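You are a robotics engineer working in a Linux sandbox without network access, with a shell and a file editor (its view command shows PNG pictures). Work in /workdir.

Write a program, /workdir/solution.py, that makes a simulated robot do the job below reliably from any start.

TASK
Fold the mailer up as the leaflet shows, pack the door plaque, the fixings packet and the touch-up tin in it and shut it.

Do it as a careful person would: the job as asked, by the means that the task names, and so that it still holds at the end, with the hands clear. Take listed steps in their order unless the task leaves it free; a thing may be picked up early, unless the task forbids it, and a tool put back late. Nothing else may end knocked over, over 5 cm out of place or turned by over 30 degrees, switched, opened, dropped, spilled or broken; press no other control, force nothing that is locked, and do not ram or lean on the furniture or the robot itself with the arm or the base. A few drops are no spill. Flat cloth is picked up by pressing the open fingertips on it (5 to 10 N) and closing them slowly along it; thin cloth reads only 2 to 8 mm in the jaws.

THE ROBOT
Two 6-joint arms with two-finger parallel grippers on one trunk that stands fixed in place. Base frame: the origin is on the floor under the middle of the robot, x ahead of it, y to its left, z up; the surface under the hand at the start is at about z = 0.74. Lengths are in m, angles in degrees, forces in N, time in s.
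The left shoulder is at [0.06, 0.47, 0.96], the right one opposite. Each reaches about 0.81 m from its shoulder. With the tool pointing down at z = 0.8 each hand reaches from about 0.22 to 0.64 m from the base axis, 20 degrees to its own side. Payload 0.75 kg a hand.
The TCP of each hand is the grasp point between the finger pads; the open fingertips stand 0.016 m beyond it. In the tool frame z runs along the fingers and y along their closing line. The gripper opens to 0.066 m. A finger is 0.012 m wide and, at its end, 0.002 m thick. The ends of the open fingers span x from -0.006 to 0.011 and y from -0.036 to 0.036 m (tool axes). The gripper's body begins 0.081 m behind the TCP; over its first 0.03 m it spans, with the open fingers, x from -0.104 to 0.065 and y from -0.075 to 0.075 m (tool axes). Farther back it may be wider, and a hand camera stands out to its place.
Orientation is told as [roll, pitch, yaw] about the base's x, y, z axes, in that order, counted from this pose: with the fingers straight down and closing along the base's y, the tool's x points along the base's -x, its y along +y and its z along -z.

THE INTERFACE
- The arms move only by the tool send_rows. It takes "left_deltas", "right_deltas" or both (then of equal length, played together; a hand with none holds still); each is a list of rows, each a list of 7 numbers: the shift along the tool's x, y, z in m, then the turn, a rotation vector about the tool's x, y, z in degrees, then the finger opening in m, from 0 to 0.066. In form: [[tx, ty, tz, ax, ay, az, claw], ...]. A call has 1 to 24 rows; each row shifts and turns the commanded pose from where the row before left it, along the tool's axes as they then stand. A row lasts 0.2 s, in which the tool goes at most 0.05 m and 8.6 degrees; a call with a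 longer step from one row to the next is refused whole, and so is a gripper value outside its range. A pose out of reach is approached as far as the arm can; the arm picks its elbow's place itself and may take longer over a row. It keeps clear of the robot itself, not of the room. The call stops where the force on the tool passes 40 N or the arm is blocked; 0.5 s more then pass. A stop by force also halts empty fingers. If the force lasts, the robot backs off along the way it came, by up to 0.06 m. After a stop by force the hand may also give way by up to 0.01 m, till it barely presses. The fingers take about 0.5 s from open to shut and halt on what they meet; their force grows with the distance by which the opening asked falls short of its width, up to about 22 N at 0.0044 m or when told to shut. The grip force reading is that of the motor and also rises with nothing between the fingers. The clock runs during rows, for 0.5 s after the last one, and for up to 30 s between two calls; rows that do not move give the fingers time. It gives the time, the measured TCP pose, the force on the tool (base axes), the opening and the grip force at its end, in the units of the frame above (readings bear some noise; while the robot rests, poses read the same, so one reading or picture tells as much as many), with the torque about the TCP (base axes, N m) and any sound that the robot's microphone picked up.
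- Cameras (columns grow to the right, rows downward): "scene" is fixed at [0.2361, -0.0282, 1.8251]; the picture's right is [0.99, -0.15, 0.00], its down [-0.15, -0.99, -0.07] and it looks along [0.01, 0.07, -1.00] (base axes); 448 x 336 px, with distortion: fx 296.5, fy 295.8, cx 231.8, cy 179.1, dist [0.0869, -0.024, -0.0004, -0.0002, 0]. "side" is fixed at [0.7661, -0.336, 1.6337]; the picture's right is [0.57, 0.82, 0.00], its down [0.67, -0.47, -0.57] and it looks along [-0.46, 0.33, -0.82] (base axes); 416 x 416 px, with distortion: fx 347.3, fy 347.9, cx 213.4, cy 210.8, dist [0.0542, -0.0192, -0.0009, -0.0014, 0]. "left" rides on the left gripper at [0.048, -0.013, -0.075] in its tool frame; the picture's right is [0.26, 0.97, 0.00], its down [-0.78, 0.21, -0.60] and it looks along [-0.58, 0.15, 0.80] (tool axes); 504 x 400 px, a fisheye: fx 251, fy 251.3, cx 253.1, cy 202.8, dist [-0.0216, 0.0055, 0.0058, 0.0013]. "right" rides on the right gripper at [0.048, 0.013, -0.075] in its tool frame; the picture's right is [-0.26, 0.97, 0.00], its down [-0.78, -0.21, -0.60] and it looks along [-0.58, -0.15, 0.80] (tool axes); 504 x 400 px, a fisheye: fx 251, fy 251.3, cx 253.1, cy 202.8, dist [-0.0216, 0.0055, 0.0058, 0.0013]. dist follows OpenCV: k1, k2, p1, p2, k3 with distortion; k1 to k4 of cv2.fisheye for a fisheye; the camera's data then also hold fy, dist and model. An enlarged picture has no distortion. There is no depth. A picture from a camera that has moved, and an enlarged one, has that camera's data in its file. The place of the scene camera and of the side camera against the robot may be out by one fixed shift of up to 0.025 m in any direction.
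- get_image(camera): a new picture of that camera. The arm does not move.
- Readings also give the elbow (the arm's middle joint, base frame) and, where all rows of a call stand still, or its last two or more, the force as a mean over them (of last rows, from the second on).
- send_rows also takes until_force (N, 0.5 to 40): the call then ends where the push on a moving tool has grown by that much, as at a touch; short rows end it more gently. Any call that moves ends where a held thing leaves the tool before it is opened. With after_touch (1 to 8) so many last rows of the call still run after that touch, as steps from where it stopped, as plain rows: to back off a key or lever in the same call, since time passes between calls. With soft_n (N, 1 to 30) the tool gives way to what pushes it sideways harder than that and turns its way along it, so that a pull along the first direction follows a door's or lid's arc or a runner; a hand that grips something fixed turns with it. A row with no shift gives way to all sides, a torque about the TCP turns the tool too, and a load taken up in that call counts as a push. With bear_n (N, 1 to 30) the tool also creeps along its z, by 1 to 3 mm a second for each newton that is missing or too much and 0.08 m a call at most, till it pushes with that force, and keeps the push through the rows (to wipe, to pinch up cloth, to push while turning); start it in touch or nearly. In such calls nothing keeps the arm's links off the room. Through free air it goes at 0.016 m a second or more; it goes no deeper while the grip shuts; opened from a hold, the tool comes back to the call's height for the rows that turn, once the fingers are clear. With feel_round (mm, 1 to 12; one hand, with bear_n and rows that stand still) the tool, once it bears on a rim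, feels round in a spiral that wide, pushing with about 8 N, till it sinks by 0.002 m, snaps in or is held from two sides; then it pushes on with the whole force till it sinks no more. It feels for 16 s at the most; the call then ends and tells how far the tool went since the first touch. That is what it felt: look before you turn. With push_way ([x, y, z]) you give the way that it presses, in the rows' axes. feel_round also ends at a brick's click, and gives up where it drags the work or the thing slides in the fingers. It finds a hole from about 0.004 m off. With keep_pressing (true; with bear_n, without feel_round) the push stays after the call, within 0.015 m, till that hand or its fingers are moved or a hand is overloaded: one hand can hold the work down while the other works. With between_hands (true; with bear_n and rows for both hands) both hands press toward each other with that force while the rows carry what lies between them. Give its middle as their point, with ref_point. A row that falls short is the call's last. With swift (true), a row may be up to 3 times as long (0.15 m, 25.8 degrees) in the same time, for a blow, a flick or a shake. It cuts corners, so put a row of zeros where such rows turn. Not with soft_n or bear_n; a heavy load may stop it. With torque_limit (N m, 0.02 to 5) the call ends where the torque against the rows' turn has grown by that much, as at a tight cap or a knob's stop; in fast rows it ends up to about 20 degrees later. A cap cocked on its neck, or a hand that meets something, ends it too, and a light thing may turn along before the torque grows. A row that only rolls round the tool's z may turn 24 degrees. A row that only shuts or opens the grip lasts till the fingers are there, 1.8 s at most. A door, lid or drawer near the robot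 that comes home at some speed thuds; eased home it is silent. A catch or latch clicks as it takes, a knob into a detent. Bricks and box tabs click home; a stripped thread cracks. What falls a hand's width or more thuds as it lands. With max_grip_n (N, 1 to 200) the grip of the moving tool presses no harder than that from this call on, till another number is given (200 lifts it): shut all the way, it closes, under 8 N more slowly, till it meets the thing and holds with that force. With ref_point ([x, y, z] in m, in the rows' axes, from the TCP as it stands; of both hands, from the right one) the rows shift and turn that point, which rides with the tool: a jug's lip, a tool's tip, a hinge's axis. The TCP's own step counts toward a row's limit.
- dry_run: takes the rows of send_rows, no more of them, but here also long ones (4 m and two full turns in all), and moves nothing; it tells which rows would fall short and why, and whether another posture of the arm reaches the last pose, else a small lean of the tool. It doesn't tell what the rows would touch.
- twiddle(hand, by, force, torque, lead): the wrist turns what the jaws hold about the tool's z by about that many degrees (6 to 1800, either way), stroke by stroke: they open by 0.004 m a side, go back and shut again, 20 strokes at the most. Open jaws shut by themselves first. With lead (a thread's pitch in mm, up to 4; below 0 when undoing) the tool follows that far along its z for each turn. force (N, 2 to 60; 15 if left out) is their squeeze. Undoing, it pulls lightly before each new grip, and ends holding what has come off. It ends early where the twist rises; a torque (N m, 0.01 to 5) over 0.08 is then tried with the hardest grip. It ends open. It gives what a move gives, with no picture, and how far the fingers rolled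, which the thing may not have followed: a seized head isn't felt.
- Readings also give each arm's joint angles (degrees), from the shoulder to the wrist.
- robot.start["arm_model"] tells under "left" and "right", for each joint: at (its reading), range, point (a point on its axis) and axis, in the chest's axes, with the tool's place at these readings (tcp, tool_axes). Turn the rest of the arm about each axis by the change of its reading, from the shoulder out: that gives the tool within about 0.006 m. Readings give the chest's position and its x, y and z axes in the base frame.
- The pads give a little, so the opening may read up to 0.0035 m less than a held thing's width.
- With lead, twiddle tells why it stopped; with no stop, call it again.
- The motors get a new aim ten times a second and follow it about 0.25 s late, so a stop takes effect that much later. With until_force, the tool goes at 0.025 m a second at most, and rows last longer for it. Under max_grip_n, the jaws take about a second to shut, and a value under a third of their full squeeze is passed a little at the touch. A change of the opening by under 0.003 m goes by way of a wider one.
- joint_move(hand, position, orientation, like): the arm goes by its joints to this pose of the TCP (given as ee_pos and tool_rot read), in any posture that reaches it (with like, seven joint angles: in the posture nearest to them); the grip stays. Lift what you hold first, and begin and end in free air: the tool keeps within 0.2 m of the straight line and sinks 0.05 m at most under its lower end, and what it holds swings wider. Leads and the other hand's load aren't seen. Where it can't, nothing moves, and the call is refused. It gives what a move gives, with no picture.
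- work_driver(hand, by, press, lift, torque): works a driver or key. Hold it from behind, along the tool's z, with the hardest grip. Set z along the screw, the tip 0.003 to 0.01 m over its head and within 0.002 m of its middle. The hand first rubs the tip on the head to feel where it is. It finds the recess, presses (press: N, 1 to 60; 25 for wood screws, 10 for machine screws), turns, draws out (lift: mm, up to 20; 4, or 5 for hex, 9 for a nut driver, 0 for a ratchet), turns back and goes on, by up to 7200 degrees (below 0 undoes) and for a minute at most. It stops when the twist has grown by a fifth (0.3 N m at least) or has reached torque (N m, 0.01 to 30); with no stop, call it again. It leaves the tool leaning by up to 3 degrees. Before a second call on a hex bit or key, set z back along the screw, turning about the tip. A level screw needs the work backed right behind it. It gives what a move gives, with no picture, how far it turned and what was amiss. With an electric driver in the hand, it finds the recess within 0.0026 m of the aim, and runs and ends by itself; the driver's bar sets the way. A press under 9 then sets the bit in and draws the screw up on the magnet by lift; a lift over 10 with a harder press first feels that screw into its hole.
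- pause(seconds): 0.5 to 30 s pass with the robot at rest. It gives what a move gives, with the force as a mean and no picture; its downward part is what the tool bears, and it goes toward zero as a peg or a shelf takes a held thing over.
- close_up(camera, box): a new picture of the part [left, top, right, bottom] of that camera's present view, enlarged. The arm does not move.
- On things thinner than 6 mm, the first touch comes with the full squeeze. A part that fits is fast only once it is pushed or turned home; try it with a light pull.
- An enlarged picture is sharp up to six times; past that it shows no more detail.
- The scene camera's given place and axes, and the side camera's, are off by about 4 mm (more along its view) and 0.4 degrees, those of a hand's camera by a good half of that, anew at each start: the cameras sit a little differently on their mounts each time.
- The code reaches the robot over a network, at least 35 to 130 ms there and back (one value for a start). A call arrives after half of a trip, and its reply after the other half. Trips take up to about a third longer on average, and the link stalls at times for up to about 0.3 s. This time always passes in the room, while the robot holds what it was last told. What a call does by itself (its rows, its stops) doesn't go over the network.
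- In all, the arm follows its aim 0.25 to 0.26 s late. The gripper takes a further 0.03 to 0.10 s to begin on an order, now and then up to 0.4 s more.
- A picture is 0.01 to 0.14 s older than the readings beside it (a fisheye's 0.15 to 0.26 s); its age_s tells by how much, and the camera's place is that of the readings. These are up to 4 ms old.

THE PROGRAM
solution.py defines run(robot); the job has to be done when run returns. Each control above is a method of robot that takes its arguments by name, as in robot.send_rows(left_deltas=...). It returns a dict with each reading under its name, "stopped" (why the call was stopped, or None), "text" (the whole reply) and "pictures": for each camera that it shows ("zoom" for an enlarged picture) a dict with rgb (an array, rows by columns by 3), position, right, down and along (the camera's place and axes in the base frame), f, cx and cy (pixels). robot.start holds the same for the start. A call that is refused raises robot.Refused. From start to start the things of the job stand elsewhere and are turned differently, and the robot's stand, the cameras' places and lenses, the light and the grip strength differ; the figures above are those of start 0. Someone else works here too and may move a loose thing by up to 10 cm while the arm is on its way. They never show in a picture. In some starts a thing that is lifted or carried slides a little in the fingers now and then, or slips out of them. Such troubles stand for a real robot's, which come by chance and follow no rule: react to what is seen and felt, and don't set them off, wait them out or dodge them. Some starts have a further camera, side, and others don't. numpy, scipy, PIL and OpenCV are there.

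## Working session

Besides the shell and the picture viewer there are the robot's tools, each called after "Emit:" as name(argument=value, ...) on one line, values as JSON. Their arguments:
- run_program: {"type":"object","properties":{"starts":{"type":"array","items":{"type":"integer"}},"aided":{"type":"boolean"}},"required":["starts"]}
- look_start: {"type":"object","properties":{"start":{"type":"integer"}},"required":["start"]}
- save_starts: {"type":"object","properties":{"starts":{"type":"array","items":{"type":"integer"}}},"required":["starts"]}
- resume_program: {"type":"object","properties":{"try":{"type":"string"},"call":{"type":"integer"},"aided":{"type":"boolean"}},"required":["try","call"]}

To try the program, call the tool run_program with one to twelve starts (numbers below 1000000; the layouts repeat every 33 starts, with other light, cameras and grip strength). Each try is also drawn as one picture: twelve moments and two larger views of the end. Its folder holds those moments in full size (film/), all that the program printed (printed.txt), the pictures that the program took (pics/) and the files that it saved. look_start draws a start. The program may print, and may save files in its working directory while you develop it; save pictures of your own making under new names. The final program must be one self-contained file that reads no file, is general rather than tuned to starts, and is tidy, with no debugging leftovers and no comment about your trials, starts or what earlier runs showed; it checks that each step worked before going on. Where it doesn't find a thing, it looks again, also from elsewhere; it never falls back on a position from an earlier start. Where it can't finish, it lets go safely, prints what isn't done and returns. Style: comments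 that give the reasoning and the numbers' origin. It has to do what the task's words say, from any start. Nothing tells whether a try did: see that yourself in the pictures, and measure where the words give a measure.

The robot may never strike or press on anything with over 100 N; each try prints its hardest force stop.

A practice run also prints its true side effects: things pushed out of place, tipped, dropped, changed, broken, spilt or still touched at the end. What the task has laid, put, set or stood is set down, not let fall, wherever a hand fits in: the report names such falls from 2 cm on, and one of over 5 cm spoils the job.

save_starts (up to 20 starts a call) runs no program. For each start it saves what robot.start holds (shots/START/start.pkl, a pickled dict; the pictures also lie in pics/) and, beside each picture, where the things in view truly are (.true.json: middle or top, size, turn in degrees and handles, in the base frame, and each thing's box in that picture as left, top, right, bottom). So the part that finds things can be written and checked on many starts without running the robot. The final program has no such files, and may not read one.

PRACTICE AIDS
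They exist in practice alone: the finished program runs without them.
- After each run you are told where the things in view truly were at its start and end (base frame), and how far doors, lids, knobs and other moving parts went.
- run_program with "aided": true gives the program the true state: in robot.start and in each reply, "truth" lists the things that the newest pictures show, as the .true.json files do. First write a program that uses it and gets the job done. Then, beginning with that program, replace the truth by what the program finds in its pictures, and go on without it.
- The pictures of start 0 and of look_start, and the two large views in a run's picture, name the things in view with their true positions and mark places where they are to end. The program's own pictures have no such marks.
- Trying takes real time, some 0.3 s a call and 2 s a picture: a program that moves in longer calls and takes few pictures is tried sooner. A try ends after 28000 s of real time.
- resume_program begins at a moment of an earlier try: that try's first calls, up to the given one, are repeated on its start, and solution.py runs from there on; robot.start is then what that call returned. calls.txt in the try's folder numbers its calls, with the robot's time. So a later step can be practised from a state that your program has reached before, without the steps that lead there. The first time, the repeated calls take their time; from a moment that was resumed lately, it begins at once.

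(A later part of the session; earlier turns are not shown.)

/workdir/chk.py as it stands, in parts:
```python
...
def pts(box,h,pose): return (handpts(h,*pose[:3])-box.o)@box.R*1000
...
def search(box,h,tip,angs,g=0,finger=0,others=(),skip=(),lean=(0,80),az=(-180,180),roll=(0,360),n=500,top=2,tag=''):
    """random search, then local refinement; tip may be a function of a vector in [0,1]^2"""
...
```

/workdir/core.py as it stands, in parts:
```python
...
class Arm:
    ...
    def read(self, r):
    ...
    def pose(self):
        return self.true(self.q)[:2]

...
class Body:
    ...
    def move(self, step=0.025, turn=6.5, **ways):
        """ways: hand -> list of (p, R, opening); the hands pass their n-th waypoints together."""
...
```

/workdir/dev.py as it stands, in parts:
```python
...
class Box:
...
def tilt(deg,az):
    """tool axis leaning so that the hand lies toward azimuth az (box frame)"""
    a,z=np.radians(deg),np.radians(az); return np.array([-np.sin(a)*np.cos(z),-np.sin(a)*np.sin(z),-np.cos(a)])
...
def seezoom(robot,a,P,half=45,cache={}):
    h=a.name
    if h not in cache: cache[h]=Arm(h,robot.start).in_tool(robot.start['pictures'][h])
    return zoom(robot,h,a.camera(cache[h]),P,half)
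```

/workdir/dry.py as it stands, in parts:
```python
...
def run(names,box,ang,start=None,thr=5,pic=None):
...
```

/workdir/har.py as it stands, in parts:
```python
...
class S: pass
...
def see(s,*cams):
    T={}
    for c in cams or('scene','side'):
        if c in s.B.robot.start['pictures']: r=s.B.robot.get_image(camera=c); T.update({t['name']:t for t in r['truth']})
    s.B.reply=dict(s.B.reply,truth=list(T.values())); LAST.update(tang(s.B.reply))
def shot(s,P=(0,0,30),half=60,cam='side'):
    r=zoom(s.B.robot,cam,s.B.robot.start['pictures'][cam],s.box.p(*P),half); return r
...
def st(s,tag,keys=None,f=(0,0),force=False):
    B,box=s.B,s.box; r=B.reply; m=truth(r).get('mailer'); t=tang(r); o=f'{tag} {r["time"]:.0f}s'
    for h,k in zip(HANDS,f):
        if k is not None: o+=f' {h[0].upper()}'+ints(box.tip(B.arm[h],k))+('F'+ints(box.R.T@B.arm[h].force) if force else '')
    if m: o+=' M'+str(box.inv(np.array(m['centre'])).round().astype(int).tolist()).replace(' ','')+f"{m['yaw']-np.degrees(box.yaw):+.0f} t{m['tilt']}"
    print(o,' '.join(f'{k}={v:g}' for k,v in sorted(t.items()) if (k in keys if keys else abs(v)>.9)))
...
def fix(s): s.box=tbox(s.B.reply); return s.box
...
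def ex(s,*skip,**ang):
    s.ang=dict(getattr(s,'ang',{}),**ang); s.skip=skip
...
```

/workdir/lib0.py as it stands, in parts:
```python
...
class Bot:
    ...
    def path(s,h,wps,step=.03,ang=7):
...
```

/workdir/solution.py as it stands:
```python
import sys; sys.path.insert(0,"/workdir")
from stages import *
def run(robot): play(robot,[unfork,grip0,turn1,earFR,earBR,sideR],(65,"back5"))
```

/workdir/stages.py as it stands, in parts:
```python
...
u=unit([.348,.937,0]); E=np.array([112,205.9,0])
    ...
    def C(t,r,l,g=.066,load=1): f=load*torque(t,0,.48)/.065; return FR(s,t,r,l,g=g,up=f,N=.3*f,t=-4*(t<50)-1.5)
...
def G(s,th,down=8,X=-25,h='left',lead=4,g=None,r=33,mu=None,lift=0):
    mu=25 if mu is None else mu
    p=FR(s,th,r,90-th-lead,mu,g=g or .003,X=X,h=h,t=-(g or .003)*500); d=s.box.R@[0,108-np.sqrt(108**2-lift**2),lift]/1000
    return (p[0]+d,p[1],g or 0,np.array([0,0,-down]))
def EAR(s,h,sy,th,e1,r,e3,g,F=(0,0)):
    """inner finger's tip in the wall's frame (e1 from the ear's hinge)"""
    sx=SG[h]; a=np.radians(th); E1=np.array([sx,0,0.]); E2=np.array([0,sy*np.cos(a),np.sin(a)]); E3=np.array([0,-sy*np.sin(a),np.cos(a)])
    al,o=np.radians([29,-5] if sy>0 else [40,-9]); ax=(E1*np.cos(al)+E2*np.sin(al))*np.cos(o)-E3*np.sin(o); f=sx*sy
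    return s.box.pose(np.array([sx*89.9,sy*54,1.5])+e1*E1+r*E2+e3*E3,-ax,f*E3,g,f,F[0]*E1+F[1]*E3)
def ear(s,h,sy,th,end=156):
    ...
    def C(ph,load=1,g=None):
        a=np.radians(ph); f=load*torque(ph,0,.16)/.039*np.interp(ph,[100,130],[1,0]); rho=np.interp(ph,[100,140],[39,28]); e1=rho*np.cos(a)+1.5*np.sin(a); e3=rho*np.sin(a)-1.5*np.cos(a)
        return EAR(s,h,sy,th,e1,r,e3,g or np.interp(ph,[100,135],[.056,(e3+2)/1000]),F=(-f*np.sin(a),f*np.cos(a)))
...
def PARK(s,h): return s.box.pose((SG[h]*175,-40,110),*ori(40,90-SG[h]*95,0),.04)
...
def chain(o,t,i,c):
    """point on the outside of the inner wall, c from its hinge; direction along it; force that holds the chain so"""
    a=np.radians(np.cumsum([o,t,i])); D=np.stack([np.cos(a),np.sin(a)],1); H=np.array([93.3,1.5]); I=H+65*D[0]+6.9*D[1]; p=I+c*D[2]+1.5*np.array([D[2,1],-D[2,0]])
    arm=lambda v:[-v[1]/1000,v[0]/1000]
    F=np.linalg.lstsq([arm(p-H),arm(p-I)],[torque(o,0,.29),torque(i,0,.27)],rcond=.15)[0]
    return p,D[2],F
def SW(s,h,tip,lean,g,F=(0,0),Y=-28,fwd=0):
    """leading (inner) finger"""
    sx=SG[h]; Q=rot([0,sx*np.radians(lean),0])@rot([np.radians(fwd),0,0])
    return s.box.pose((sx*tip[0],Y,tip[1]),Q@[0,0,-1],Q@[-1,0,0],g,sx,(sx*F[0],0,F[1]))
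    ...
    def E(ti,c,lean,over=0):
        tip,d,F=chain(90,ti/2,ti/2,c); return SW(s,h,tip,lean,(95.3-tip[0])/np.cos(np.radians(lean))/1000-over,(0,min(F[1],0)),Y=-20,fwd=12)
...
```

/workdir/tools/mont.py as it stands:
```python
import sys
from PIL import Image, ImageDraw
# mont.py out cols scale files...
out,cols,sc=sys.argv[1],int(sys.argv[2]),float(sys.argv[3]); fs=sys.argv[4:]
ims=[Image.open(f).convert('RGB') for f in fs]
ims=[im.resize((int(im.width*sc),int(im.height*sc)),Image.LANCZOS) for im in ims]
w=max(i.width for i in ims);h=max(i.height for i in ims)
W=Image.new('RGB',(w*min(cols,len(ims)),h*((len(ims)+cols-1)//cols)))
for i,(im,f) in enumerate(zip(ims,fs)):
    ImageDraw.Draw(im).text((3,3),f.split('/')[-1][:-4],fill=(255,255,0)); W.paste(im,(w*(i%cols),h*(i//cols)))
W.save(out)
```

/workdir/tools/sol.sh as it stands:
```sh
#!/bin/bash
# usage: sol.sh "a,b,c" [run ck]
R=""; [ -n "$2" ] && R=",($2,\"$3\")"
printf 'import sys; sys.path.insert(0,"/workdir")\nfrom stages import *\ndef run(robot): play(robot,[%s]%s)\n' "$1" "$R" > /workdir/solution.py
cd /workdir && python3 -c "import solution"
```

Emit:
resume_program(try="065_start27", call=68, aided=true)

```text
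start 27: the program ran to its end; ended at 220 s after 51 calls; force stops 0; side effects: mailer front is still touched; picture: runs/066_start27/film.png
truly, at the start (base frame, m): mailer middle [0.324, -0.002, 0.741], turned -87.0 degrees; door plaque middle [0.3, 0.336, 0.748], turned 127.0 degrees; mailer inside top [0.328, -0.002, 0.743], turned -87.0 degrees; fixings packet middle [0.381, -0.291, 0.748], turned 132.0 degrees; touch-up tin middle [0.486, -0.314, 0.748], turned -162.0 degrees; mailer left back ear middle [0.403, 0.116, 0.741], turned to 0.0 degrees (shut 90.0, open 0.0); mailer left lid wing middle [0.49, 0.112, 0.741], turned to 0.0 degrees (shut 90.0, open 0.0); mailer left outer wall middle [0.317, 0.124, 0.741], turned to -0.0 degrees (shut 90.0, open 0.0); mailer left wall top middle [0.316, 0.16, 0.741], turned to 0.0 degrees (shut 90.0, open 0.0); mailer back wall middle [0.41, 0.002, 0.741], turned to -0.0 degrees (shut 90.0, open 0.0); mailer left inner wall middle [0.314, 0.195, 0.741], turned to 0.0 degrees (shut 90.0, open 0.0); mailer lid middle [0.495, 0.006, 0.741], turned to -0.0 degrees (shut 90.0, open 0.0); mailer left front ear middle [0.233, 0.107, 0.741], turned to -0.0 degrees (shut 90.0, open 0.0); mailer tuck flap middle [0.576, 0.011, 0.741], turned to -0.0 degrees (shut 90.0, open 0.0); mailer front wall middle [0.238, -0.006, 0.741], turned to 0.0 degrees (shut 90.0, open 0.0); mailer right back ear middle [0.414, -0.111, 0.741], turned to 0.0 degrees (shut 90.0, open 0.0)
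truly, at the end (base frame, m): mailer middle [0.414, -0.028, 0.742], turned -96.0 degrees; door plaque middle [0.3, 0.336, 0.748], turned 127.0 degrees; mailer inside top [0.418, -0.028, 0.743], turned -96.0 degrees; fixings packet middle [0.388, -0.282, 0.748], turned 126.0 degrees; touch-up tin middle [0.497, -0.265, 0.748], turned -162.0 degrees; mailer front wall middle [0.361, -0.022, 0.774], turned to 91.4 degrees (shut 90.0, open 0.0); mailer left front ear middle [0.373, 0.091, 0.773], turned to 0.7 degrees (shut 90.0, open 0.0); mailer right wall top middle [0.4, -0.161, 0.796], turned to 35.7 degrees (shut 90.0, open 0.0); mailer right inner wall middle [0.403, -0.132, 0.813], turned to 68.1 degrees (shut 90.0, open 0.0); mailer left outer wall middle [0.427, 0.098, 0.742], turned to 0.6 degrees (shut 90.0, open 0.0); mailer right outer wall middle [0.402, -0.141, 0.767], turned to 51.3 degrees (shut 90.0, open 0.0); mailer back wall middle [0.473, -0.034, 0.774], turned to 81.1 degrees (shut 90.0, open 0.0); mailer right front ear middle [0.376, -0.114, 0.772], turned to 89.5 degrees (shut 90.0, open 0.0); mailer left wall top middle [0.43, 0.133, 0.742], turned to 0.2 degrees (shut 90.0, open 0.0); mailer left back ear middle [0.489, 0.079, 0.772], turned to -12.1 degrees (shut 90.0, open 0.0); mailer right lid wing middle [0.49, -0.142, 0.853], turned to 1.3 degrees (shut 90.0, open 0.0)
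truly, parts that move: mailer left back ear turns from 90 (shut) to 0 (open) degrees: 0 at the start, -16.3 to 0 on the way, -12.1 at the end; mailer left lid wing turns from 90 (shut) to 0 (open) degrees: 0 at the start, 0 to 0 on the way, 0 at the end; mailer left outer wall turns from 90 (shut) to 0 (open) degrees: -0 at the start, -0 to 0.8 on the way, 0.6 at the end; mailer left wall top turns from 90 (shut) to 0 (open) degrees: 0 at the start, 0 to 0.3 on the way, 0.2 at the end; mailer back wall turns from 90 (shut) to 0 (open) degrees: -0 at the start, -0 to 148.3 on the way, 81.1 at the end; mailer left inner wall turns from 90 (shut) to 0 (open) degrees: 0 at the start, -0.1 to 0 on the way, -0.1 at the end; mailer lid turns from 90 (shut) to 0 (open) degrees: -0 at the start, -37.8 to 10.6 on the way, -18.2 at the end; mailer left front ear turns from 90 (shut) to 0 (open) degrees: -0 at the start, -0 to 0.7 on the way, 0.7 at the end
9,-58,33] R[177,-6,110] M[-1,-4,1]-2 t0 back=81 earBL=-16.3 earBR=-16.2 front=88.1 wingR=1.1
== turn1 call 80
behind 166s L[-47,-54,33] R[132,-80,27] M[0,0,1]-0 t0 earFR=0.1 front=89 lid=-17.2
60 168s L[-47,-54,33] R[112,-25,31] M[0,1,1]+1 t0 earFR=58.5 front=89.1 wingR=1.1
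120 169s L[-47,-54,33] R[76,-27,30] M[0,1,1]+1 t0 earFR=122.3 front=89.1 wingR=1.1
shut 172s L[-47,-54,33] R[67,-41,28] M[-1,2,2]+1 t0 earFR=159 front=89.1 wingR=1.1
0.0147
held 174s L[-47,-54,33] R[67,-41,28] M[-1,2,2]+1 t0 earFR=159.2 front=89.2 wingR=1.1
rest 177s L[-47,-54,33] R[170,-45,77] M[-1,2,2]+1 t0 earFR=90.5 front=89.2 lid=-17.2
== earFR call 91
behind 180s L[-46,-54,33] R[133,79,27] M[0,0,2]-0 t0 back=80.8 earBR=-16.6 wingR=1.1
60 182s L[-46,-54,33] R[111,19,32] M[0,0,2]-0 t0 back=82.2 earBR=66 wingR=1.1
120 184s L[-46,-54,33] R[74,28,34] M[0,0,1]-0 t0 back=74.9 earBR=117.2 lid=-17.3 wingR=1
shut 186s L[-46,-54,33] R[67,45,28] M[-1,1,1]+1 t0 back=86.7 earBR=153.5 lid=-18.2 wingR=1.4
0.0151
held 189s L[-47,-54,32] R[67,45,28] M[-1,1,2]+1 t0 back=86.4 earBR=153.7 lid=-18.2 wingR=1.4
rest 192s L[-47,-54,32] R[170,36,78] M[-1,1,1]+1 t0 back=82.9 earBR=86.4 wingR=1.4
== earBR call 100
lifted 196s L[-48,-58,79] R[237,-22,16] M[-2,2,27]+0 t25 back=80.8 earBR=86.4 earFR=90.5 front=45.4 innerR=-0.1 outerR=0.2 topR=0.8
under 198s L[-49,-58,79] R[219,-18,14] M[-2,1,27]+0 t25 back=80.5 earBR=86.3 earFR=90.5 front=45.3 innerR=-0.1 outerR=0.2 topR=0.8
lowered 200s L[-51,-56,33] R[212,-21,15] M[-5,-3,1]+0 t0 back=78.8 earBR=86.3 earFR=90.5 front=92.2 innerR=5.2 outerR=8.9 topR=5.7
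70 202s L[-52,-56,33] R[155,-24,88] M[-5,-3,2]+0 t0 back=78.8 earBR=86.3 earFR=90.5 front=92.3 innerR=8.4 outerR=41.7 topR=18
130 204s L[-51,-56,33] R[88,-22,101] M[-5,-3,2]+0 t0 back=78.8 earBR=88 earFR=90.5 front=92.5 innerR=4.9 outerR=84.4 topR=13.8
180 205s L[-51,-55,33] R[56,-17,72] M[-5,-3,1]+0 t0 back=79 earBR=90.9 earFR=90.5 front=92.5 innerR=41.6 outerR=90.4 topR=51.1
225 207s L[-51,-56,33] R[60,-20,36] M[-5,-3,1]+0 t0 back=79.4 earBR=91.2 earFR=90.4 front=91.3 innerR=81.7 outerR=89.4 topR=69.7
258 208s L[-51,-56,33] R[76,-23,16] M[-5,-3,1]+0 t0 back=79.7 earBR=90.2 earFR=89.5 front=91.3 innerR=111.2 outerR=89.9 topR=65.5
270 212s L[-48,-56,33] R[82,-22,17] M[-2,-3,3]+0 t1 back=80.7 earBR=89.8 earFR=89.7 front=90.6 innerR=116.5 outerR=90.2 topR=63.3
0.0079
free 219s L[-47,-57,32] R[162,-31,110] M[1,-5,2]-2 t0 back=81.1 earBR=86.4 earFR=89.5 front=91.4 innerR=68.1 outerR=51.3 topR=35.7
== sideR call 119
```

```bash
cd /workdir; ls runs/066_start27/pics | tail -12; python3 tools/mont.py view/a.png 2 1.2 $(ls runs/066_start27/pics/*zoom*.png | tail -4)
```

```text
136_zoom.json
136_zoom.png
142_zoom.json
142_zoom.png
146_zoom.json
146_zoom.png
151_scene.json
151_scene.png
152_side.json
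152_side.png
153_zoom.json
153_zoom.png
```

View /workdir/view/a.png

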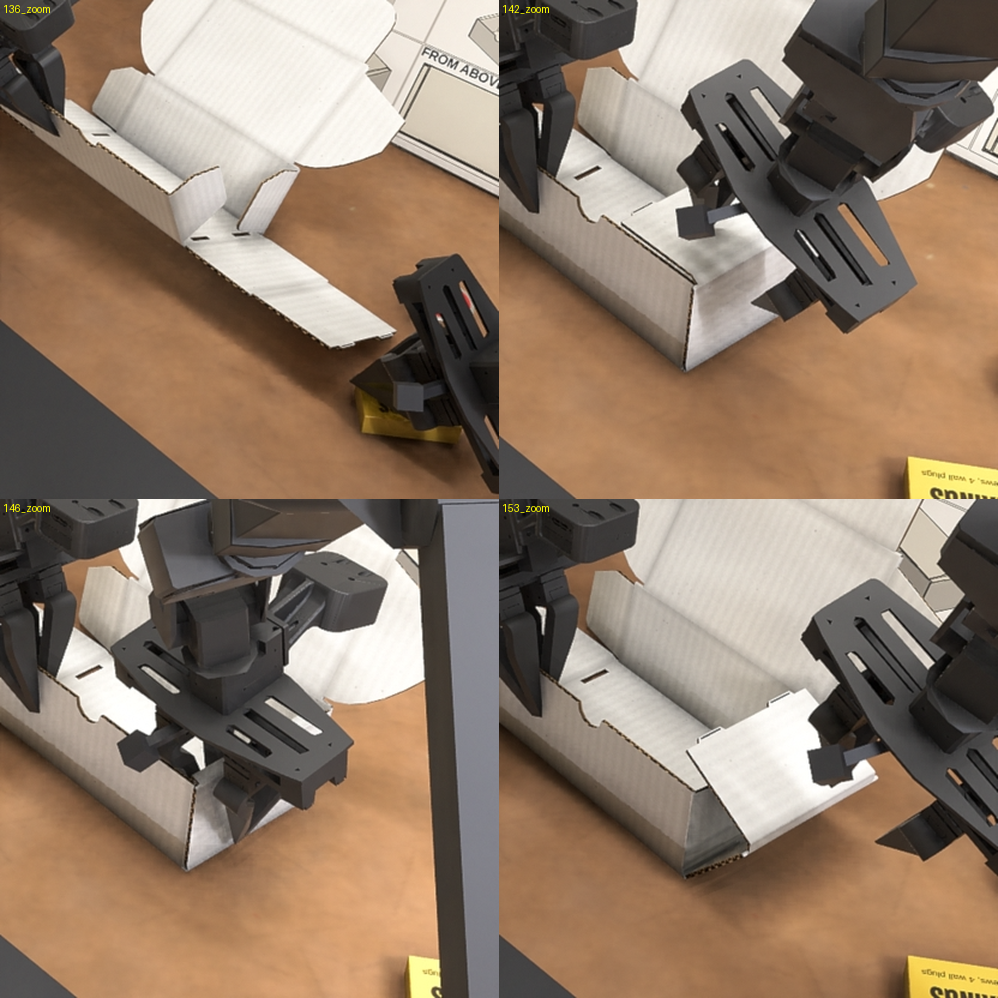

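```bash
cd /workdir; head -20 runs/066_start27/printed.txt; python3 - <<'E'
import re
t=open('stages.py').read()
t+='''
def SE(s,h,ti,c,lean,over=0,down=None,Y=-20):
    tip,d,F=chain(90,ti/2,ti/2,c); return SW(s,h,tip,lean,(95.3-tip[0])/np.cos(np.radians(lean))/1000-over,(0,min(F[1],0) if down is None else -down),Y=Y,fwd=12)
def SP(s,h,g,down=10,z=26,lean=0):
    q=SW(s,h,(89.9-max(g,.009)*500,z),lean,max(g,.009),(0,-down),Y=-20,fwd=12); return (q[0],q[1],g,q[3])
def skeys(h): n=h[0].upper(); return ('outer'+n,'top'+n,'inner'+n,'earF'+n,'earB'+n,'back','front')
def hook1(s,h='right'):
    fix(s); B=s.B; n=h[0].upper(); o,X=s.hold; fs=(SG[h],0) if h=='left' else (0,SG[h]); p=lambda tag:st(s,tag,skeys(h),f=fs)
    A=lambda *a,**k:G(s,*a,X=X,h=o,**k); ex(s,'front','outer'+n,'top'+n,'inner'+n)
    B.move(**{o:[A(84,3),A(76,0,lift=15),A(66,0,lift=45),None],h:[SW(s,h,(230,110),40,0),SW(s,h,(245,50),44,0),SW(s,h,(243,8),46,0),None]},free=True); p('lifted')
    B.move(**{h:[SW(s,h,(220,5),46,0),None]},step=.008); p('under')
    B.move(**{o:[A(76,0,lift=20),A(84,4),A(86,16),None],h:[SW(s,h,(218,7),46,0),SC(s,h,14,8,46),None,None]}); see(s); p('lowered'); fix(s)
def SC(s,h,o_,ti,lean,g=0,load=1,c=33,**k):
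    Phi=o_+ti; e,d,F=chain(o_,ti/2,ti/2,65); fl=np.radians(90-(lean-26))
    if Phi<np.degrees(fl): tip=e-(65-c)*np.array([np.cos(fl),np.sin(fl)])-[1,0]
    else: tip,d,F=chain(o_,ti/2,ti/2,c)
    return SW(s,h,tip,lean,g,load*F,**k)
def roll(s,h):
    B=s.B; fs=(SG[h],0) if h=='left' else (0,SG[h]); p=lambda tag:st(s,tag,skeys(h),f=fs); C=lambda *a,**k:SC(s,h,*a,**k); E=lambda *a,**k:SE(s,h,*a,**k)
    mv=lambda W,**k:B.move(**{h:W},**k)
    mv([C(22,10,46),C(30,14,46),C(38,18,46),C(46,24,46),C(54,30,46,.01),C(62,38,46,.025),C(69,46,45,.04,Y=-26),C(75,55,42,.05,fwd=4,Y=-24)]); p('130')
    mv([C(81,65,38,.052,fwd=8,Y=-22),C(86,76,32,.052,fwd=10,Y=-20),C(90,90,28,.05,fwd=12,Y=-20),E(105,35,22),E(120,37,16),E(135,39,10),None]); p('225')
    mv([E(147,41,6),E(158,42,3),E(168,42,0),None]); p('258')
    mv([SP(s,h,.012,6),SP(s,h,0,8),None,None,None]); p('270'); print(B.arm[h].opening)
def rollR(s): roll(s,'right')
def letgo(s):
    B=s.B; h,X=s.hold; A=lambda *a,**k:G(s,*a,X=X,h=h,**k); ex(s,'front',front=90,back=80,outerR=90,topR=90,innerR=90,earFR=90,earBR=90)
    B.move(left=[A(88,4),A(88,0,lead=0,g=.03),None,A(88,0,lead=0,g=.03,r=85),PARK(s,h)]); see(s); st(s,'let go'); fix(s)
def earBL(s): fix(s); ear(s,'left',1,90); st(s,'all')
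def earFL(s): fix(s); ear(s,'left',-1,88); st(s,'all')
def relax(s):
    B=s.B; h='right'; p=lambda tag:(st(s,tag,skeys(h),f=(None,1),force=True),print(B.arm[h].opening))
    for g,d in((.008,10),(.010,10),(.012,10),(.014,8),(.011,8),(.009,8),(.006,8)):
        B.move(right=[SP(s,h,g,d),None,None,None]); p(g)
'''
open('stages.py','w').write(t)
E
cat > /tmp/d4.py <<'E'
import sys; sys.path.insert(0,'/workdir')
from dry import *
def start(s):
    s.hold=('left',-50); return dict(left=stages.G(s,86,X=-50),right=stages.PARK(s,'right'))
run(sys.argv[1],Box(.415,-.028,np.radians(-95)),dict(back=83,lid=-18,front=89,earFR=90,earBR=90),start)
E
python3 /tmp/d4.py hook1,rollR,letgo,earBL,earFL; tools/sol.sh hook1,rollR,letgo,earBL,earFL,relax 66 earBR
```

```text
unforked 143s L[-26,-131,103] R[167,58,108] M[1,0,1]-1 t0 back=85.1 earBR=-16.3 front=38.8 lid=-17.3 wingR=1.1
== unfork call 71
before 144s L[-47,-112,53]F[-6,-11,6] R[168,59,108]F[-6,6,-8] M[0,0,1]-0 t0 earFL=0.7 earFR=0.1 front=38.8 lid=-17.3 outerL=0.1
round 146s L[-50,-91,18]F[-5,-11,8] R[168,59,109]F[-6,5,-9] M[0,0,1]-0 t0 back=85.1 earFL=0.7 earFR=0.1 front=38.8 outerL=0.1
pinched 148s L[-53,-73,28]F[-5,-11,6] R[168,59,109]F[-6,5,-9] M[-2,3,1]-0 t0 back=81.8 earFL=0.7 earFR=0.1 front=48.5 outerL=0
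0.004
upright 151s L[-49,-54,33]F[3,6,24] R[168,59,109]F[-5,4,-8] M[-1,0,1]-1 t0 back=81.3 earFL=0.7 earFR=0.1 front=87.6 outerL=0.2
== grip0 call 77
carried 156s L[-49,-58,33] R[177,-6,110] M[-1,-4,1]-2 t0 back=81 earBL=-16.3 earBR=-16.2 front=88.1 wingR=1.1
== turn1 call 80
behind 166s L[-47,-54,33] R[132,-80,27] M[0,0,1]-0 t0 earFR=0.1 front=89 lid=-17.2
60 168s L[-47,-54,33] R[112,-25,31] M[0,1,1]+1 t0 earFR=58.5 front=89.1 wingR=1.1
120 169s L[-47,-54,33] R[76,-27,30] M[0,1,1]+1 t0 earFR=122.3 front=89.1 wingR=1.1
shut 172s L[-47,-54,33] R[67,-41,28] M[-1,2,2]+1 t0 earFR=159 front=89.1 wingR=1.1
0.0147
held 174s L[-47,-54,33] R[67,-41,28] M[-1,2,2]+1 t0 earFR=159.2 front=89.2 wingR=1.1
rest 177s L[-47,-54,33] R[170,-45,77] M[-1,2,2]+1 t0 earFR=90.5 front=89.2 lid=-17.2
== earFR call 91
behind 180s L[-46,-54,33] R[133,79,27] M[0,0,2]-0 t0 back=80.8 earBR=-16.6 wingR=1.1
60 182s L[-46,-54,33] R[111,19,32] M[0,0,2]-0 t0 back=82.2 earBR=66 wingR=1.1
roll:238 n=7 RearFR=0@3
0.0662
ear:107 n=6 LwingL=0@5 Lback=4@5
ear:108 n=6 Lback=0@0 LwingL=0@0
0.0662
ear:110 n=10 Lback=0@0 LwingL=0@0
ear:108 n=6 Lfront=1@3
0.0662
ear:110 n=10 Lfront=1@0
```

Emit:
resume_program(try="066_start27", call=100, aided=true)

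```text
start 27: the program ran to its end; ended at 254 s after 37 calls; force stops 0; side effects: mailer right side is still touched; mailer right inner is still touched; picture: runs/067_start27/film.png
truly, at the start (base frame, m): mailer middle [0.324, -0.002, 0.741], turned -87.0 degrees; door plaque middle [0.3, 0.336, 0.748], turned 127.0 degrees; mailer inside top [0.328, -0.002, 0.743], turned -87.0 degrees; fixings packet middle [0.381, -0.291, 0.748], turned 132.0 degrees; touch-up tin middle [0.486, -0.314, 0.748], turned -162.0 degrees; mailer left back ear middle [0.403, 0.116, 0.741], turned to 0.0 degrees (shut 90.0, open 0.0); mailer left lid wing middle [0.49, 0.112, 0.741], turned to 0.0 degrees (shut 90.0, open 0.0); mailer left outer wall middle [0.317, 0.124, 0.741], turned to -0.0 degrees (shut 90.0, open 0.0); mailer left wall top middle [0.316, 0.16, 0.741], turned to 0.0 degrees (shut 90.0, open 0.0); mailer back wall middle [0.41, 0.002, 0.741], turned to -0.0 degrees (shut 90.0, open 0.0); mailer left inner wall middle [0.314, 0.195, 0.741], turned to 0.0 degrees (shut 90.0, open 0.0); mailer lid middle [0.495, 0.006, 0.741], turned to -0.0 degrees (shut 90.0, open 0.0); mailer left front ear middle [0.233, 0.107, 0.741], turned to -0.0 degrees (shut 90.0, open 0.0); mailer tuck flap middle [0.576, 0.011, 0.741], turned to -0.0 degrees (shut 90.0, open 0.0); mailer front wall middle [0.238, -0.006, 0.741], turned to 0.0 degrees (shut 90.0, open 0.0); mailer right back ear middle [0.414, -0.111, 0.741], turned to 0.0 degrees (shut 90.0, open 0.0)
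truly, at the end (base frame, m): mailer middle [0.42, -0.037, 0.742], turned -95.0 degrees; door plaque middle [0.3, 0.336, 0.748], turned 127.0 degrees; mailer inside top [0.424, -0.037, 0.743], turned -95.0 degrees; fixings packet middle [0.389, -0.282, 0.748], turned 127.0 degrees; touch-up tin middle [0.497, -0.265, 0.748], turned -162.0 degrees; mailer right front ear middle [0.377, -0.123, 0.777], turned to 90.0 degrees (shut 90.0, open 0.0); mailer right outer wall middle [0.412, -0.13, 0.775], turned to 90.4 degrees (shut 90.0, open 0.0); mailer right inner wall middle [0.413, -0.123, 0.778], turned to 120.2 degrees (shut 90.0, open 0.0); mailer right wall top middle [0.413, -0.126, 0.809], turned to 59.3 degrees (shut 90.0, open 0.0); mailer front wall middle [0.361, -0.031, 0.774], turned to 80.0 degrees (shut 90.0, open 0.0); mailer left inner wall middle [0.438, 0.159, 0.742], turned to -0.1 degrees (shut 90.0, open 0.0); mailer left wall top middle [0.435, 0.124, 0.742], turned to 0.2 degrees (shut 90.0, open 0.0); mailer left front ear middle [0.393, 0.055, 0.777], turned to 91.2 degrees (shut 90.0, open 0.0); mailer back wall middle [0.478, -0.042, 0.774], turned to 83.2 degrees (shut 90.0, open 0.0); mailer left outer wall middle [0.432, 0.089, 0.742], turned to 0.0 degrees (shut 90.0, open 0.0); mailer right lid wing middle [0.494, -0.15, 0.854], turned to 1.3 degrees (shut 90.0, open 0.0)
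truly, parts that move: mailer left back ear turns from 90 (shut) to 0 (open) degrees: 0 at the start, -16.3 to 152.7 on the way, 86.4 at the end; mailer left lid wing turns from 90 (shut) to 0 (open) degrees: 0 at the start, 0 to 0.8 on the way, 0.8 at the end; mailer left outer wall turns from 90 (shut) to 0 (open) degrees: -0 at the start, -0 to 0.2 on the way, 0 at the end; mailer left wall top turns from 90 (shut) to 0 (open) degrees: 0 at the start, 0 to 0.3 on the way, 0.2 at the end; mailer back wall turns from 90 (shut) to 0 (open) degrees: -0 at the start, -0 to 87.6 on the way, 83.2 at the end; mailer left inner wall turns from 90 (shut) to 0 (open) degrees: 0 at the start, -0.1 to 0 on the way, -0.1 at the end; mailer lid turns from 90 (shut) to 0 (open) degrees: -0 at the start, -18 to -0 on the way, -18 at the end; mailer left front ear turns from 90 (shut) to 0 (open) degrees: -0 at the start, -0 to 161.4 on the way, 91.2 at the end
ack=80.4 earBR=89.7 earFR=89.5 front=90.3 innerR=104.7 outerR=89.6 topR=69.6
270 208s L[-45,-54,34] R[87,-24,16] M[2,-1,1]-0 t0 back=80.8 earBR=89.9 earFR=89.5 front=89.5 innerR=110.9 outerR=90 topR=69.1
0.0081
== rollR call 109
let go 212s L[-173,-39,115] R[91,-24,16] M[3,-2,1]-0 t0 back=81.6 earBR=89.5 earFR=89.5 front=85.2 innerR=110.9 outerR=90 topR=69.1 wingR=1.4
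== letgo call 112
behind 215s L[-132,80,32] R[89,-22,16] M[0,0,1]-0 t0 back=81.7 earBL=-13.6 wingL=0
60 217s L[-107,22,33] R[90,-22,16] M[1,0,2]-0 t0 earBL=68.5 wingL=0
120 219s L[-73,24,32] R[90,-22,16] M[1,1,1]-0 t0 back=81.8 earBL=117.7 wingL=0
shut 221s L[-69,46,29] R[91,-22,16] M[3,1,2]-0 t0 back=85 earBL=152.6 wingL=0.2
0.0149
held 224s L[-69,46,29] R[92,-22,16] M[3,1,2]-0 t0 back=85 earBL=152.7 wingL=0.2
rest 226s L[-168,35,79] R[92,-22,16] M[3,1,1]-0 t0 back=85 earBL=86.4 wingL=0.8
all 226s L[-170,60,80] R[92,-22,16] M[3,1,1]-0 t0 back=85 earBL=86.4 earBR=89.5 earFR=89.5 front=81.7 innerR=109.9 outerR=90 topR=70.2
== earBL call 121
behind 230s L[-131,-78,31] R[88,-22,16] M[0,0,1]+0 t0 earFL=0.7 front=81.7
60 232s L[-110,-22,34] R[89,-22,16] M[1,0,1]+0 t0 earFL=68.8 front=81.8
120 234s L[-74,-26,32] R[89,-22,16] M[1,0,1]+0 t0 earFL=120.4 front=81.8
shut 236s L[-66,-41,30] R[91,-20,16] M[3,5,1]-2 t0 earFL=161.4 front=83.8
0.0147
held 238s L[-66,-41,30] R[91,-19,16] M[3,5,1]-2 t0 earFL=161.3 front=83.9
rest 241s L[-169,-34,79] R[91,-20,16] M[3,5,1]-2 t0 earFL=91.6 front=81.9
all 241s L[-171,-59,81] R[91,-20,16] M[3,5,1]-2 t0 back=85 earBR=89.7 earFL=91.6 earFR=89.8 front=81.9 innerR=109.6 outerR=90.2 topR=70.5 wingR=1.3
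== earFL call 130
0.008 243s R[92,-22,16]F[-13,8,-2] M[9,3,1]-2 t0 back=85 earBR=89.6 front=81.9 innerR=109.7 outerR=90.1 topR=70.4
0.0083
0.01 245s R[92,-22,16]F[4,-4,0] M[10,2,2]-1 t0 back=84.5 earBR=89.8 front=80.4 innerR=116.2 outerR=90.2 topR=62.8
0.01
0.012 247s R[91,-22,16]F[5,-3,-1] M[11,2,2]-1 t0 back=84.3 earBR=89.7 front=80.4 innerR=117.2 outerR=90.2 topR=59.3
0.0123
0.014 249s R[91,-21,17]F[-2,3,-4] M[11,3,2]-1 t0 back=83.8 earBR=89.8 front=80.3 innerR=118.1 outerR=90.2 topR=58.4
0.0122
0.011 251s R[91,-21,17]F[-2,0,-3] M[10,4,2]-1 t0 back=83.6 earBR=89.9 front=80.3 innerR=119.2 outerR=90.3 topR=58.4
0.0109
0.009 252s R[92,-21,18]F[1,0,-4] M[9,4,2]-1 t0 back=83.2 earBR=90 front=79.8 innerR=120.5 outerR=90.4 topR=58.8
0.0092
0.006 254s R[92,-21,18]F[0,0,0] M[9,4,2]-1 t0 back=83.2 earBR=89.9 front=79.9 innerR=120.2 outerR=90.4 topR=59.3
0.0085
== relax call 137
```

```bash
cd /workdir; cat >> stages.py <<'E'
def dragdown(s):
    B=s.B; h='right'; p=lambda tag:(st(s,tag,skeys(h),f=(None,1),force=True))
    B.move(right=[SP(s,h,.012,0,z=34),None,SP(s,h,0,0,z=34),None,None,None]); p('again')
    for d in(10,20,28,34,40):
        if not B.move(right=[SP(s,h,0,d,z=34),None,None,None]): p('stop'); break
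        p(d)
    shot(s,(88,0,50),40)
E
tools/sol.sh dragdown 67 rollR
```

```text
(no output)
```

Emit:
resume_program(try="067_start27", call=109, aided=true)

```text
start 27: the program ran to its end; ended at 217 s after 6 calls; force stops 1, the hardest at 40 N; side effects: mailer front is still touched; mailer right side is still touched; mailer right inner is still touched; picture: runs/068_start27/film.png
truly, at the start (base frame, m): mailer middle [0.324, -0.002, 0.741], turned -87.0 degrees; door plaque middle [0.3, 0.336, 0.748], turned 127.0 degrees; mailer inside top [0.328, -0.002, 0.743], turned -87.0 degrees; fixings packet middle [0.381, -0.291, 0.748], turned 132.0 degrees; touch-up tin middle [0.486, -0.314, 0.748], turned -162.0 degrees; mailer left back ear middle [0.403, 0.116, 0.741], turned to 0.0 degrees (shut 90.0, open 0.0); mailer left lid wing middle [0.49, 0.112, 0.741], turned to 0.0 degrees (shut 90.0, open 0.0); mailer left outer wall middle [0.317, 0.124, 0.741], turned to -0.0 degrees (shut 90.0, open 0.0); mailer left wall top middle [0.316, 0.16, 0.741], turned to 0.0 degrees (shut 90.0, open 0.0); mailer back wall middle [0.41, 0.002, 0.741], turned to -0.0 degrees (shut 90.0, open 0.0); mailer left inner wall middle [0.314, 0.195, 0.741], turned to 0.0 degrees (shut 90.0, open 0.0); mailer lid middle [0.495, 0.006, 0.741], turned to -0.0 degrees (shut 90.0, open 0.0); mailer left front ear middle [0.233, 0.107, 0.741], turned to -0.0 degrees (shut 90.0, open 0.0); mailer tuck flap middle [0.576, 0.011, 0.741], turned to -0.0 degrees (shut 90.0, open 0.0); mailer front wall middle [0.238, -0.006, 0.741], turned to 0.0 degrees (shut 90.0, open 0.0); mailer right back ear middle [0.414, -0.111, 0.741], turned to 0.0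 degrees (shut 90.0, open 0.0)
truly, at the end (base frame, m): mailer middle [0.417, -0.026, 0.741], turned -94.0 degrees; door plaque middle [0.3, 0.336, 0.748], turned 127.0 degrees; mailer inside top [0.421, -0.026, 0.743], turned -94.0 degrees; fixings packet middle [0.39, -0.282, 0.748], turned 127.0 degrees; touch-up tin middle [0.497, -0.265, 0.748], turned -162.0 degrees; mailer right inner wall middle [0.41, -0.113, 0.777], turned to 113.6 degrees (shut 90.0, open 0.0); mailer right front ear middle [0.38, -0.113, 0.773], turned to 89.7 degrees (shut 90.0, open 0.0); mailer right outer wall middle [0.41, -0.119, 0.774], turned to 90.1 degrees (shut 90.0, open 0.0); mailer right wall top middle [0.41, -0.115, 0.808], turned to 66.3 degrees (shut 90.0, open 0.0); mailer right back ear middle [0.445, -0.118, 0.776], turned to 89.7 degrees (shut 90.0, open 0.0); mailer front wall middle [0.363, -0.022, 0.774], turned to 89.9 degrees (shut 90.0, open 0.0); mailer left front ear middle [0.372, 0.092, 0.773], turned to 0.7 degrees (shut 90.0, open 0.0); mailer left outer wall middle [0.427, 0.1, 0.742], turned to 0.3 degrees (shut 90.0, open 0.0); mailer back wall middle [0.476, -0.03, 0.774], turned to 81.2 degrees (shut 90.0, open 0.0); mailer right lid wing middle [0.495, -0.138, 0.853], turned to 1.4 degrees (shut 90.0, open 0.0); mailer left wall top middle [0.43, 0.136, 0.742], turned to 0.2 degrees (shut 90.0, open 0.0)
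truly, parts that move: mailer left back ear turns from 90 (shut) to 0 (open) degrees: 0 at the start, -16.2 to 0 on the way, -12.1 at the end; mailer left lid wing turns from 90 (shut) to 0 (open) degrees: 0 at the start, 0 to 0 on the way, 0 at the end; mailer left outer wall turns from 90 (shut) to 0 (open) degrees: -0 at the start, -0 to 0.3 on the way, 0.3 at the end; mailer left wall top turns from 90 (shut) to 0 (open) degrees: 0 at the start, 0 to 0.2 on the way, 0.2 at the end; mailer back wall turns from 90 (shut) to 0 (open) degrees: -0 at the start, -0 to 83.6 on the way, 81.2 at the end; mailer left inner wall turns from 90 (shut) to 0 (open) degrees: 0 at the start, -0.1 to 0 on the way, -0.1 at the end; mailer lid turns from 90 (shut) to 0 (open) degrees: -0 at the start, -0 to -0 on the way, -0 at the end; mailer left front ear turns from 90 (shut) to 0 (open) degrees: -0 at the start, -0 to 0.7 on the way, 0.7 at the end
again 210s R[88,-17,33]F[0,2,-11] M[3,-1,2]-0 t0 back=81 earBR=89.9 earFR=89.8 front=89.7 innerR=117.4 outerR=90.3 topR=62.3
10 212s R[88,-18,33]F[-8,6,16] M[4,-1,1]-0 t0 back=81 earBR=89.8 earFR=89.8 front=89.7 innerR=117.4 outerR=90.3 topR=62.3
20 214s R[88,-18,32]F[-19,12,32] M[4,-1,1]-0 t0 back=81.1 earBR=89.8 earFR=89.8 front=89.7 innerR=116.6 outerR=90.2 topR=63.2
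28 216s R[88,-18,32]F[-5,3,35] M[4,-1,1]-0 t0 back=81.1 earBR=89.7 earFR=89.7 front=89.7 innerR=114.6 outerR=90.1 topR=65.3
   >> 217.1 ['stopped in row 2 (right hand): the force on the tool passed its limit at 40 N (the readings are from after the stop); the commanded pose is now the measured one']
stop 217s R[88,-18,32]F[-3,2,3] M[4,-1,1]-1 t0 back=81.2 earBR=89.7 earFR=89.7 front=89.9 innerR=113.6 outerR=90.1 topR=66.3
== dragdown call 115
```

```bash
cd /workdir; cat >> stages.py <<'E'
def regrip(s):
    B=s.B; h,X='left',-50; fix(s); mv=lambda W,**k:B.move(**{h:W},**k); A=lambda *a,**k:G(s,*a,X=X,h=h,**k); th=82
    mv([PARK(s,h),A(th,0,lead=0,g=.036,r=110),A(th,0,lead=0,g=.036,r=80)],free=True); mv([A(th,0,lead=0,g=.036),None,A(th,0,lead=0),None,None,None],step=.015); st(s,'pinched')
    mv([A(t,d) for t,d in((86,10),(92,16))]+[None]); see(s); st(s,'upright',force=True); s.hold=(h,X)
def relax(s):
    B=s.B; h='right'; p=lambda tag:(st(s,tag,skeys(h),f=(None,1),force=True),print(B.arm[h].opening)); a=B.arm[h]; p0,R=a.goal
    for g,d in((.010,10),(.013,10),(.018,10),(.024,10),(.018,14),(.013,18),(.010,20),(.008,22),(.005,22)):
        B.move(right=[(p0,R,g,np.array([0,0,-d])),None,None,None]); p(g)
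E
tools/sol.sh regrip,relax 67 earBL
```

```text
(no output)
```

Emit:
resume_program(try="067_start27", call=121, aided=true)

```text
start 27: the program ran to its end; ended at 248 s after 14 calls; force stops 0; side effects: mailer front is still touched; mailer right side is still touched; mailer right inner is still touched; picture: runs/069_start27/film.png
truly, at the start (base frame, m): mailer middle [0.324, -0.002, 0.741], turned -87.0 degrees; door plaque middle [0.3, 0.336, 0.748], turned 127.0 degrees; mailer inside top [0.328, -0.002, 0.743], turned -87.0 degrees; fixings packet middle [0.381, -0.291, 0.748], turned 132.0 degrees; touch-up tin middle [0.486, -0.314, 0.748], turned -162.0 degrees; mailer left back ear middle [0.403, 0.116, 0.741], turned to 0.0 degrees (shut 90.0, open 0.0); mailer left lid wing middle [0.49, 0.112, 0.741], turned to 0.0 degrees (shut 90.0, open 0.0); mailer left outer wall middle [0.317, 0.124, 0.741], turned to -0.0 degrees (shut 90.0, open 0.0); mailer left wall top middle [0.316, 0.16, 0.741], turned to 0.0 degrees (shut 90.0, open 0.0); mailer back wall middle [0.41, 0.002, 0.741], turned to -0.0 degrees (shut 90.0, open 0.0); mailer left inner wall middle [0.314, 0.195, 0.741], turned to 0.0 degrees (shut 90.0, open 0.0); mailer lid middle [0.495, 0.006, 0.741], turned to -0.0 degrees (shut 90.0, open 0.0); mailer left front ear middle [0.233, 0.107, 0.741], turned to -0.0 degrees (shut 90.0, open 0.0); mailer tuck flap middle [0.576, 0.011, 0.741], turned to -0.0 degrees (shut 90.0, open 0.0); mailer front wall middle [0.238, -0.006, 0.741], turned to 0.0 degrees (shut 90.0, open 0.0); mailer right back ear middle [0.414, -0.111, 0.741], turned to 0.0 degrees (shut 90.0, open 0.0)
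truly, at the end (base frame, m): mailer middle [0.414, -0.032, 0.741], turned -96.0 degrees; door plaque middle [0.3, 0.336, 0.748], turned 127.0 degrees; fixings packet middle [0.39, -0.282, 0.748], turned 127.0 degrees; touch-up tin middle [0.497, -0.265, 0.748], turned -162.0 degrees; mailer right front ear middle [0.376, -0.119, 0.772], turned to 89.6 degrees (shut 90.0, open 0.0); mailer right outer wall middle [0.406, -0.125, 0.774], turned to 90.1 degrees (shut 90.0, open 0.0); mailer right inner wall middle [0.406, -0.118, 0.777], turned to 112.9 degrees (shut 90.0, open 0.0); mailer right wall top middle [0.406, -0.121, 0.808], turned to 67.1 degrees (shut 90.0, open 0.0); mailer right back ear middle [0.438, -0.125, 0.774], turned to 89.6 degrees (shut 90.0, open 0.0); mailer front wall middle [0.361, -0.027, 0.774], turned to 90.8 degrees (shut 90.0, open 0.0); mailer left front ear middle [0.372, 0.087, 0.773], turned to 0.6 degrees (shut 90.0, open 0.0); mailer left back ear middle [0.456, 0.056, 0.774], turned to 86.8 degrees (shut 90.0, open 0.0); mailer left outer wall middle [0.427, 0.094, 0.742], turned to 0.2 degrees (shut 90.0, open 0.0); mailer back wall middle [0.471, -0.037, 0.774], turned to 85.6 degrees (shut 90.0, open 0.0); mailer left wall top middle [0.43, 0.129, 0.742], turned to 0.2 degrees (shut 90.0, open 0.0); mailer right lid wing middle [0.482, -0.145, 0.855], turned to 1.3 degrees (shut 90.0, open 0.0)
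truly, parts that move: mailer left back ear turns from 90 (shut) to 0 (open) degrees: 0 at the start, -13.7 to 152.6 on the way, 86.8 at the end; mailer left lid wing turns from 90 (shut) to 0 (open) degrees: 0 at the start, 0 to 1.4 on the way, 0.7 at the end; mailer left outer wall turns from 90 (shut) to 0 (open) degrees: -0 at the start, -0 to 0.3 on the way, 0.2 at the end; mailer left wall top turns from 90 (shut) to 0 (open) degrees: 0 at the start, 0 to 0.2 on the way, 0.2 at the end; mailer back wall turns from 90 (shut) to 0 (open) degrees: -0 at the start, -0 to 86.6 on the way, 85.6 at the end; mailer left inner wall turns from 90 (shut) to 0 (open) degrees: 0 at the start, -0.1 to 0 on the way, -0.1 at the end; mailer lid turns from 90 (shut) to 0 (open) degrees: -0 at the start, -18.1 to -0 on the way, -18.1 at the end; mailer left front ear turns from 90 (shut) to 0 (open) degrees: -0 at the start, -0 to 0.7 on the way, 0.6 at the end
pinched 233s L[-51,-59,34] R[89,-22,16] M[0,0,2]+0 t0 back=86.6 earBL=86.9 earBR=89.5 earFR=89.5 front=81.8 innerR=110 outerR=90 topR=70.1 wingR=1.3
upright 235s L[-51,-55,33]F[-10,-13,24] R[89,-22,16]F[-4,0,12] M[1,0,1]+0 t0 back=86.6 earBL=86.9 earBR=89.5 earFR=89.5 front=89.2 innerR=110.1 outerR=90 topR=70 wingR=1.3
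== regrip call 126
0.01 236s R[85,-20,15]F[1,-1,11] M[1,0,1]-1 t0 back=85.8 earBR=89.6 front=91 innerR=111.8 outerR=90.1 topR=68.2
0.0102
0.013 238s R[84,-19,15]F[-4,2,11] M[1,0,1]-1 t0 back=85.8 earBR=89.6 front=91.2 innerR=111.7 outerR=90 topR=68
0.0133
0.018 239s R[83,-19,14]F[-2,3,12] M[2,0,1]-1 t0 back=85.8 earBR=89.5 front=91.3 innerR=111.2 outerR=90 topR=67.2
0.0182
0.024 240s R[82,-18,14]F[6,-2,11] M[2,0,1]-1 t0 back=85.8 earBR=89.5 front=91.3 innerR=110.3 outerR=89.9 topR=66.5
0.0242
0.018 242s R[84,-18,14]F[-1,4,17] M[2,0,1]-1 t0 back=85.8 earBR=89.6 front=91.3 innerR=112.2 outerR=90 topR=66.6
0.0187
0.013 244s R[85,-19,13]F[3,1,18] M[2,-1,2]-1 t0 back=85.6 earBR=89.7 front=91.3 innerR=113.1 outerR=90.1 topR=66.8
0.0141
0.01 245s R[85,-20,13]F[-1,1,21] M[2,-1,2]-1 t0 back=85.6 earBR=89.7 front=91.2 innerR=113.1 outerR=90.1 topR=66.8
0.0115
0.008 246s R[86,-20,13]F[-1,2,22] M[3,-2,2]-1 t0 back=85.6 earBR=89.7 front=91.1 innerR=113.2 outerR=90.1 topR=66.7
0.01
0.005 248s R[88,-21,12]F[-9,7,25] M[4,-3,1]-2 t0 back=85.6 earBR=89.6 front=90.8 innerR=112.9 outerR=90.1 topR=67.1
0.0084
== relax call 135
```

```bash
cd /workdir; python3 - <<'E'
import json
d=json.load(open('shots/27/pics/'+[f for f in __import__('os').listdir('shots/27/pics') if 'scene.true' in f][0]))
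for t in (d if isinstance(d,list) else d.get('things',d)):
    if 'right' in t['name'] or t['name']=='mailer' or 'inside' in t['name']: print({k:v for k,v in t.items() if k!='box'})
E
cat > /tmp/s.py <<'E'
import sys; sys.path.insert(0,'/workdir')
from chk import *
import stages,har
s=har.S(); s.box=b=Box(.417,-.03,np.radians(-95))
O=pts(b,'right',stages.SP(s,'right',.009,z=16))
ang=dict(back=85,lid=-18,front=82,earFR=90,earBR=90,earBL=90,outerR=90,topR=70,innerR=110)
search(b,'left',lambda u:(88,10+u[0]*35,71),[ang],others=[O],skip=('topR','innerR','outerR','earBR'),lean=(10,65),az=(120,260),n=400)
E
python3 /tmp/s.py
```

```text
{'name': 'mailer', 'centre': [0.324, -0.002, 0.741], 'size': [0.186, 0.108, 0.003], 'yaw': -87.0, 'tilt': 0, 'foot_top_z': [0.74, 0.743]}
{'name': 'mailer inside', 'top': [0.328, -0.002, 0.743], 'size': [0.142, 0.081], 'yaw': -87.0}
{'name': 'mailer right back ear', 'centre': [0.414, -0.111, 0.741], 'handles': [[0.411, -0.13, 0.741]], 'moves': 'turns', 'axis': [-1.0, -0.05, 0.0], 'pivot': [0.415, -0.087, 0.741], 'now': 0.0, 'shut_open': [90.0, 0.0]}
 left [88, 45, 71] ori(65, 185, 308): back=0 lid=0 tuck=0 hand=0 [45, 63, 54, 82, 40, -51]
 left [88, 45, 71] ori(62, 178, 359): hand=-4 shoulder=-3 lid=0 wingL=0 [44, 68, 43, 70, 49, -92]
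```

```bash
cd /workdir; grep -E "^(130|225|258|270|lowered)" runs/067_start27/printed.txt; cat >> stages.py <<'E'
def peek(s):
    B=s.B; fix(s); ex(s,back=85,lid=-18,front=82,earFR=90,earBR=90,earBL=90,outerR=90,topR=70,innerR=110)
    Q=lambda *p:s.box.pose(p,tilt(25,180),[0,1,0],.066)
    B.move(left=[s.box.pose((-150,-10,130),tilt(25,180),[0,1,0],.066),Q(-40,-12,100),Q(-5,-12,45),None]); st(s,'peek')
    if hasattr(s,'dry'): return
    seezoom(B.robot,B.arm['left'],s.box.p(86,15,30),110); seezoom(B.robot,B.arm['left'],s.box.p(86,28,5),42)
    a=B.arm['right']; p0,R=a.goal; B.move(right=[(p0,R,.03,np.array([0,0,-8])),None,None,None]); st(s,'open'); seezoom(B.robot,B.arm['left'],s.box.p(86,28,5),42)
    B.move(right=[(p0,R,.045,np.array([0,0,-8])),None,None,None]); st(s,'open'); seezoom(B.robot,B.arm['left'],s.box.p(86,28,5),42)
E
cat > /tmp/d5.py <<'E'
import sys; sys.path.insert(0,'/workdir')
from dry import *
def start(s):
    s.hold=('left',-50); return dict(left=stages.EAR(s,'left',1,90,80,75,20,.05),right=stages.SP(s,'right',.009,z=16))
run(sys.argv[1],Box(.417,-.03,np.radians(-95)),dict(back=83,lid=-18,front=89,earFR=90,earBR=90),start)
E
python3 /tmp/d5.py peek; tools/sol.sh peek 67 earBL
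```

```text
lowered 200s L[-52,-55,34] R[213,-21,15] M[-5,-1,1]+0 t0 back=79.5 earBR=87.2 earFR=90.9 front=89.8 innerR=6.9 outerR=6.5 topR=7.2
130 202s L[-48,-54,34] R[88,-22,100] M[0,0,2]-0 t0 back=79.5 earBR=87.8 earFR=90.9 front=90.2 innerR=9.7 outerR=83.4 topR=21.1
225 204s L[-47,-54,34] R[61,-20,35] M[0,0,1]-0 t0 back=80.1 earBR=90.2 earFR=90.9 front=90.3 innerR=73.3 outerR=88.8 topR=73.3
258 206s L[-47,-54,34] R[78,-22,16] M[0,0,2]-0 t0 back=80.4 earBR=89.7 earFR=89.5 front=90.3 innerR=104.7 outerR=89.6 topR=69.6
270 208s L[-45,-54,34] R[87,-24,16] M[2,-1,1]-0 t0 back=80.8 earBR=89.9 earFR=89.5 front=89.5 innerR=110.9 outerR=90 topR=69.1
peek:267 n=15 hands=-4@13 Lfront=2@13
```

```bash
cd /workdir; sed -i 's/Q(-40,-12,100),Q(-5,-12,45)/Q(-50,-6,100),Q(-20,-6,50)/' stages.py; python3 /tmp/d5.py peek; tools/sol.sh peek 67 earBL
```

```text
(no output)
```

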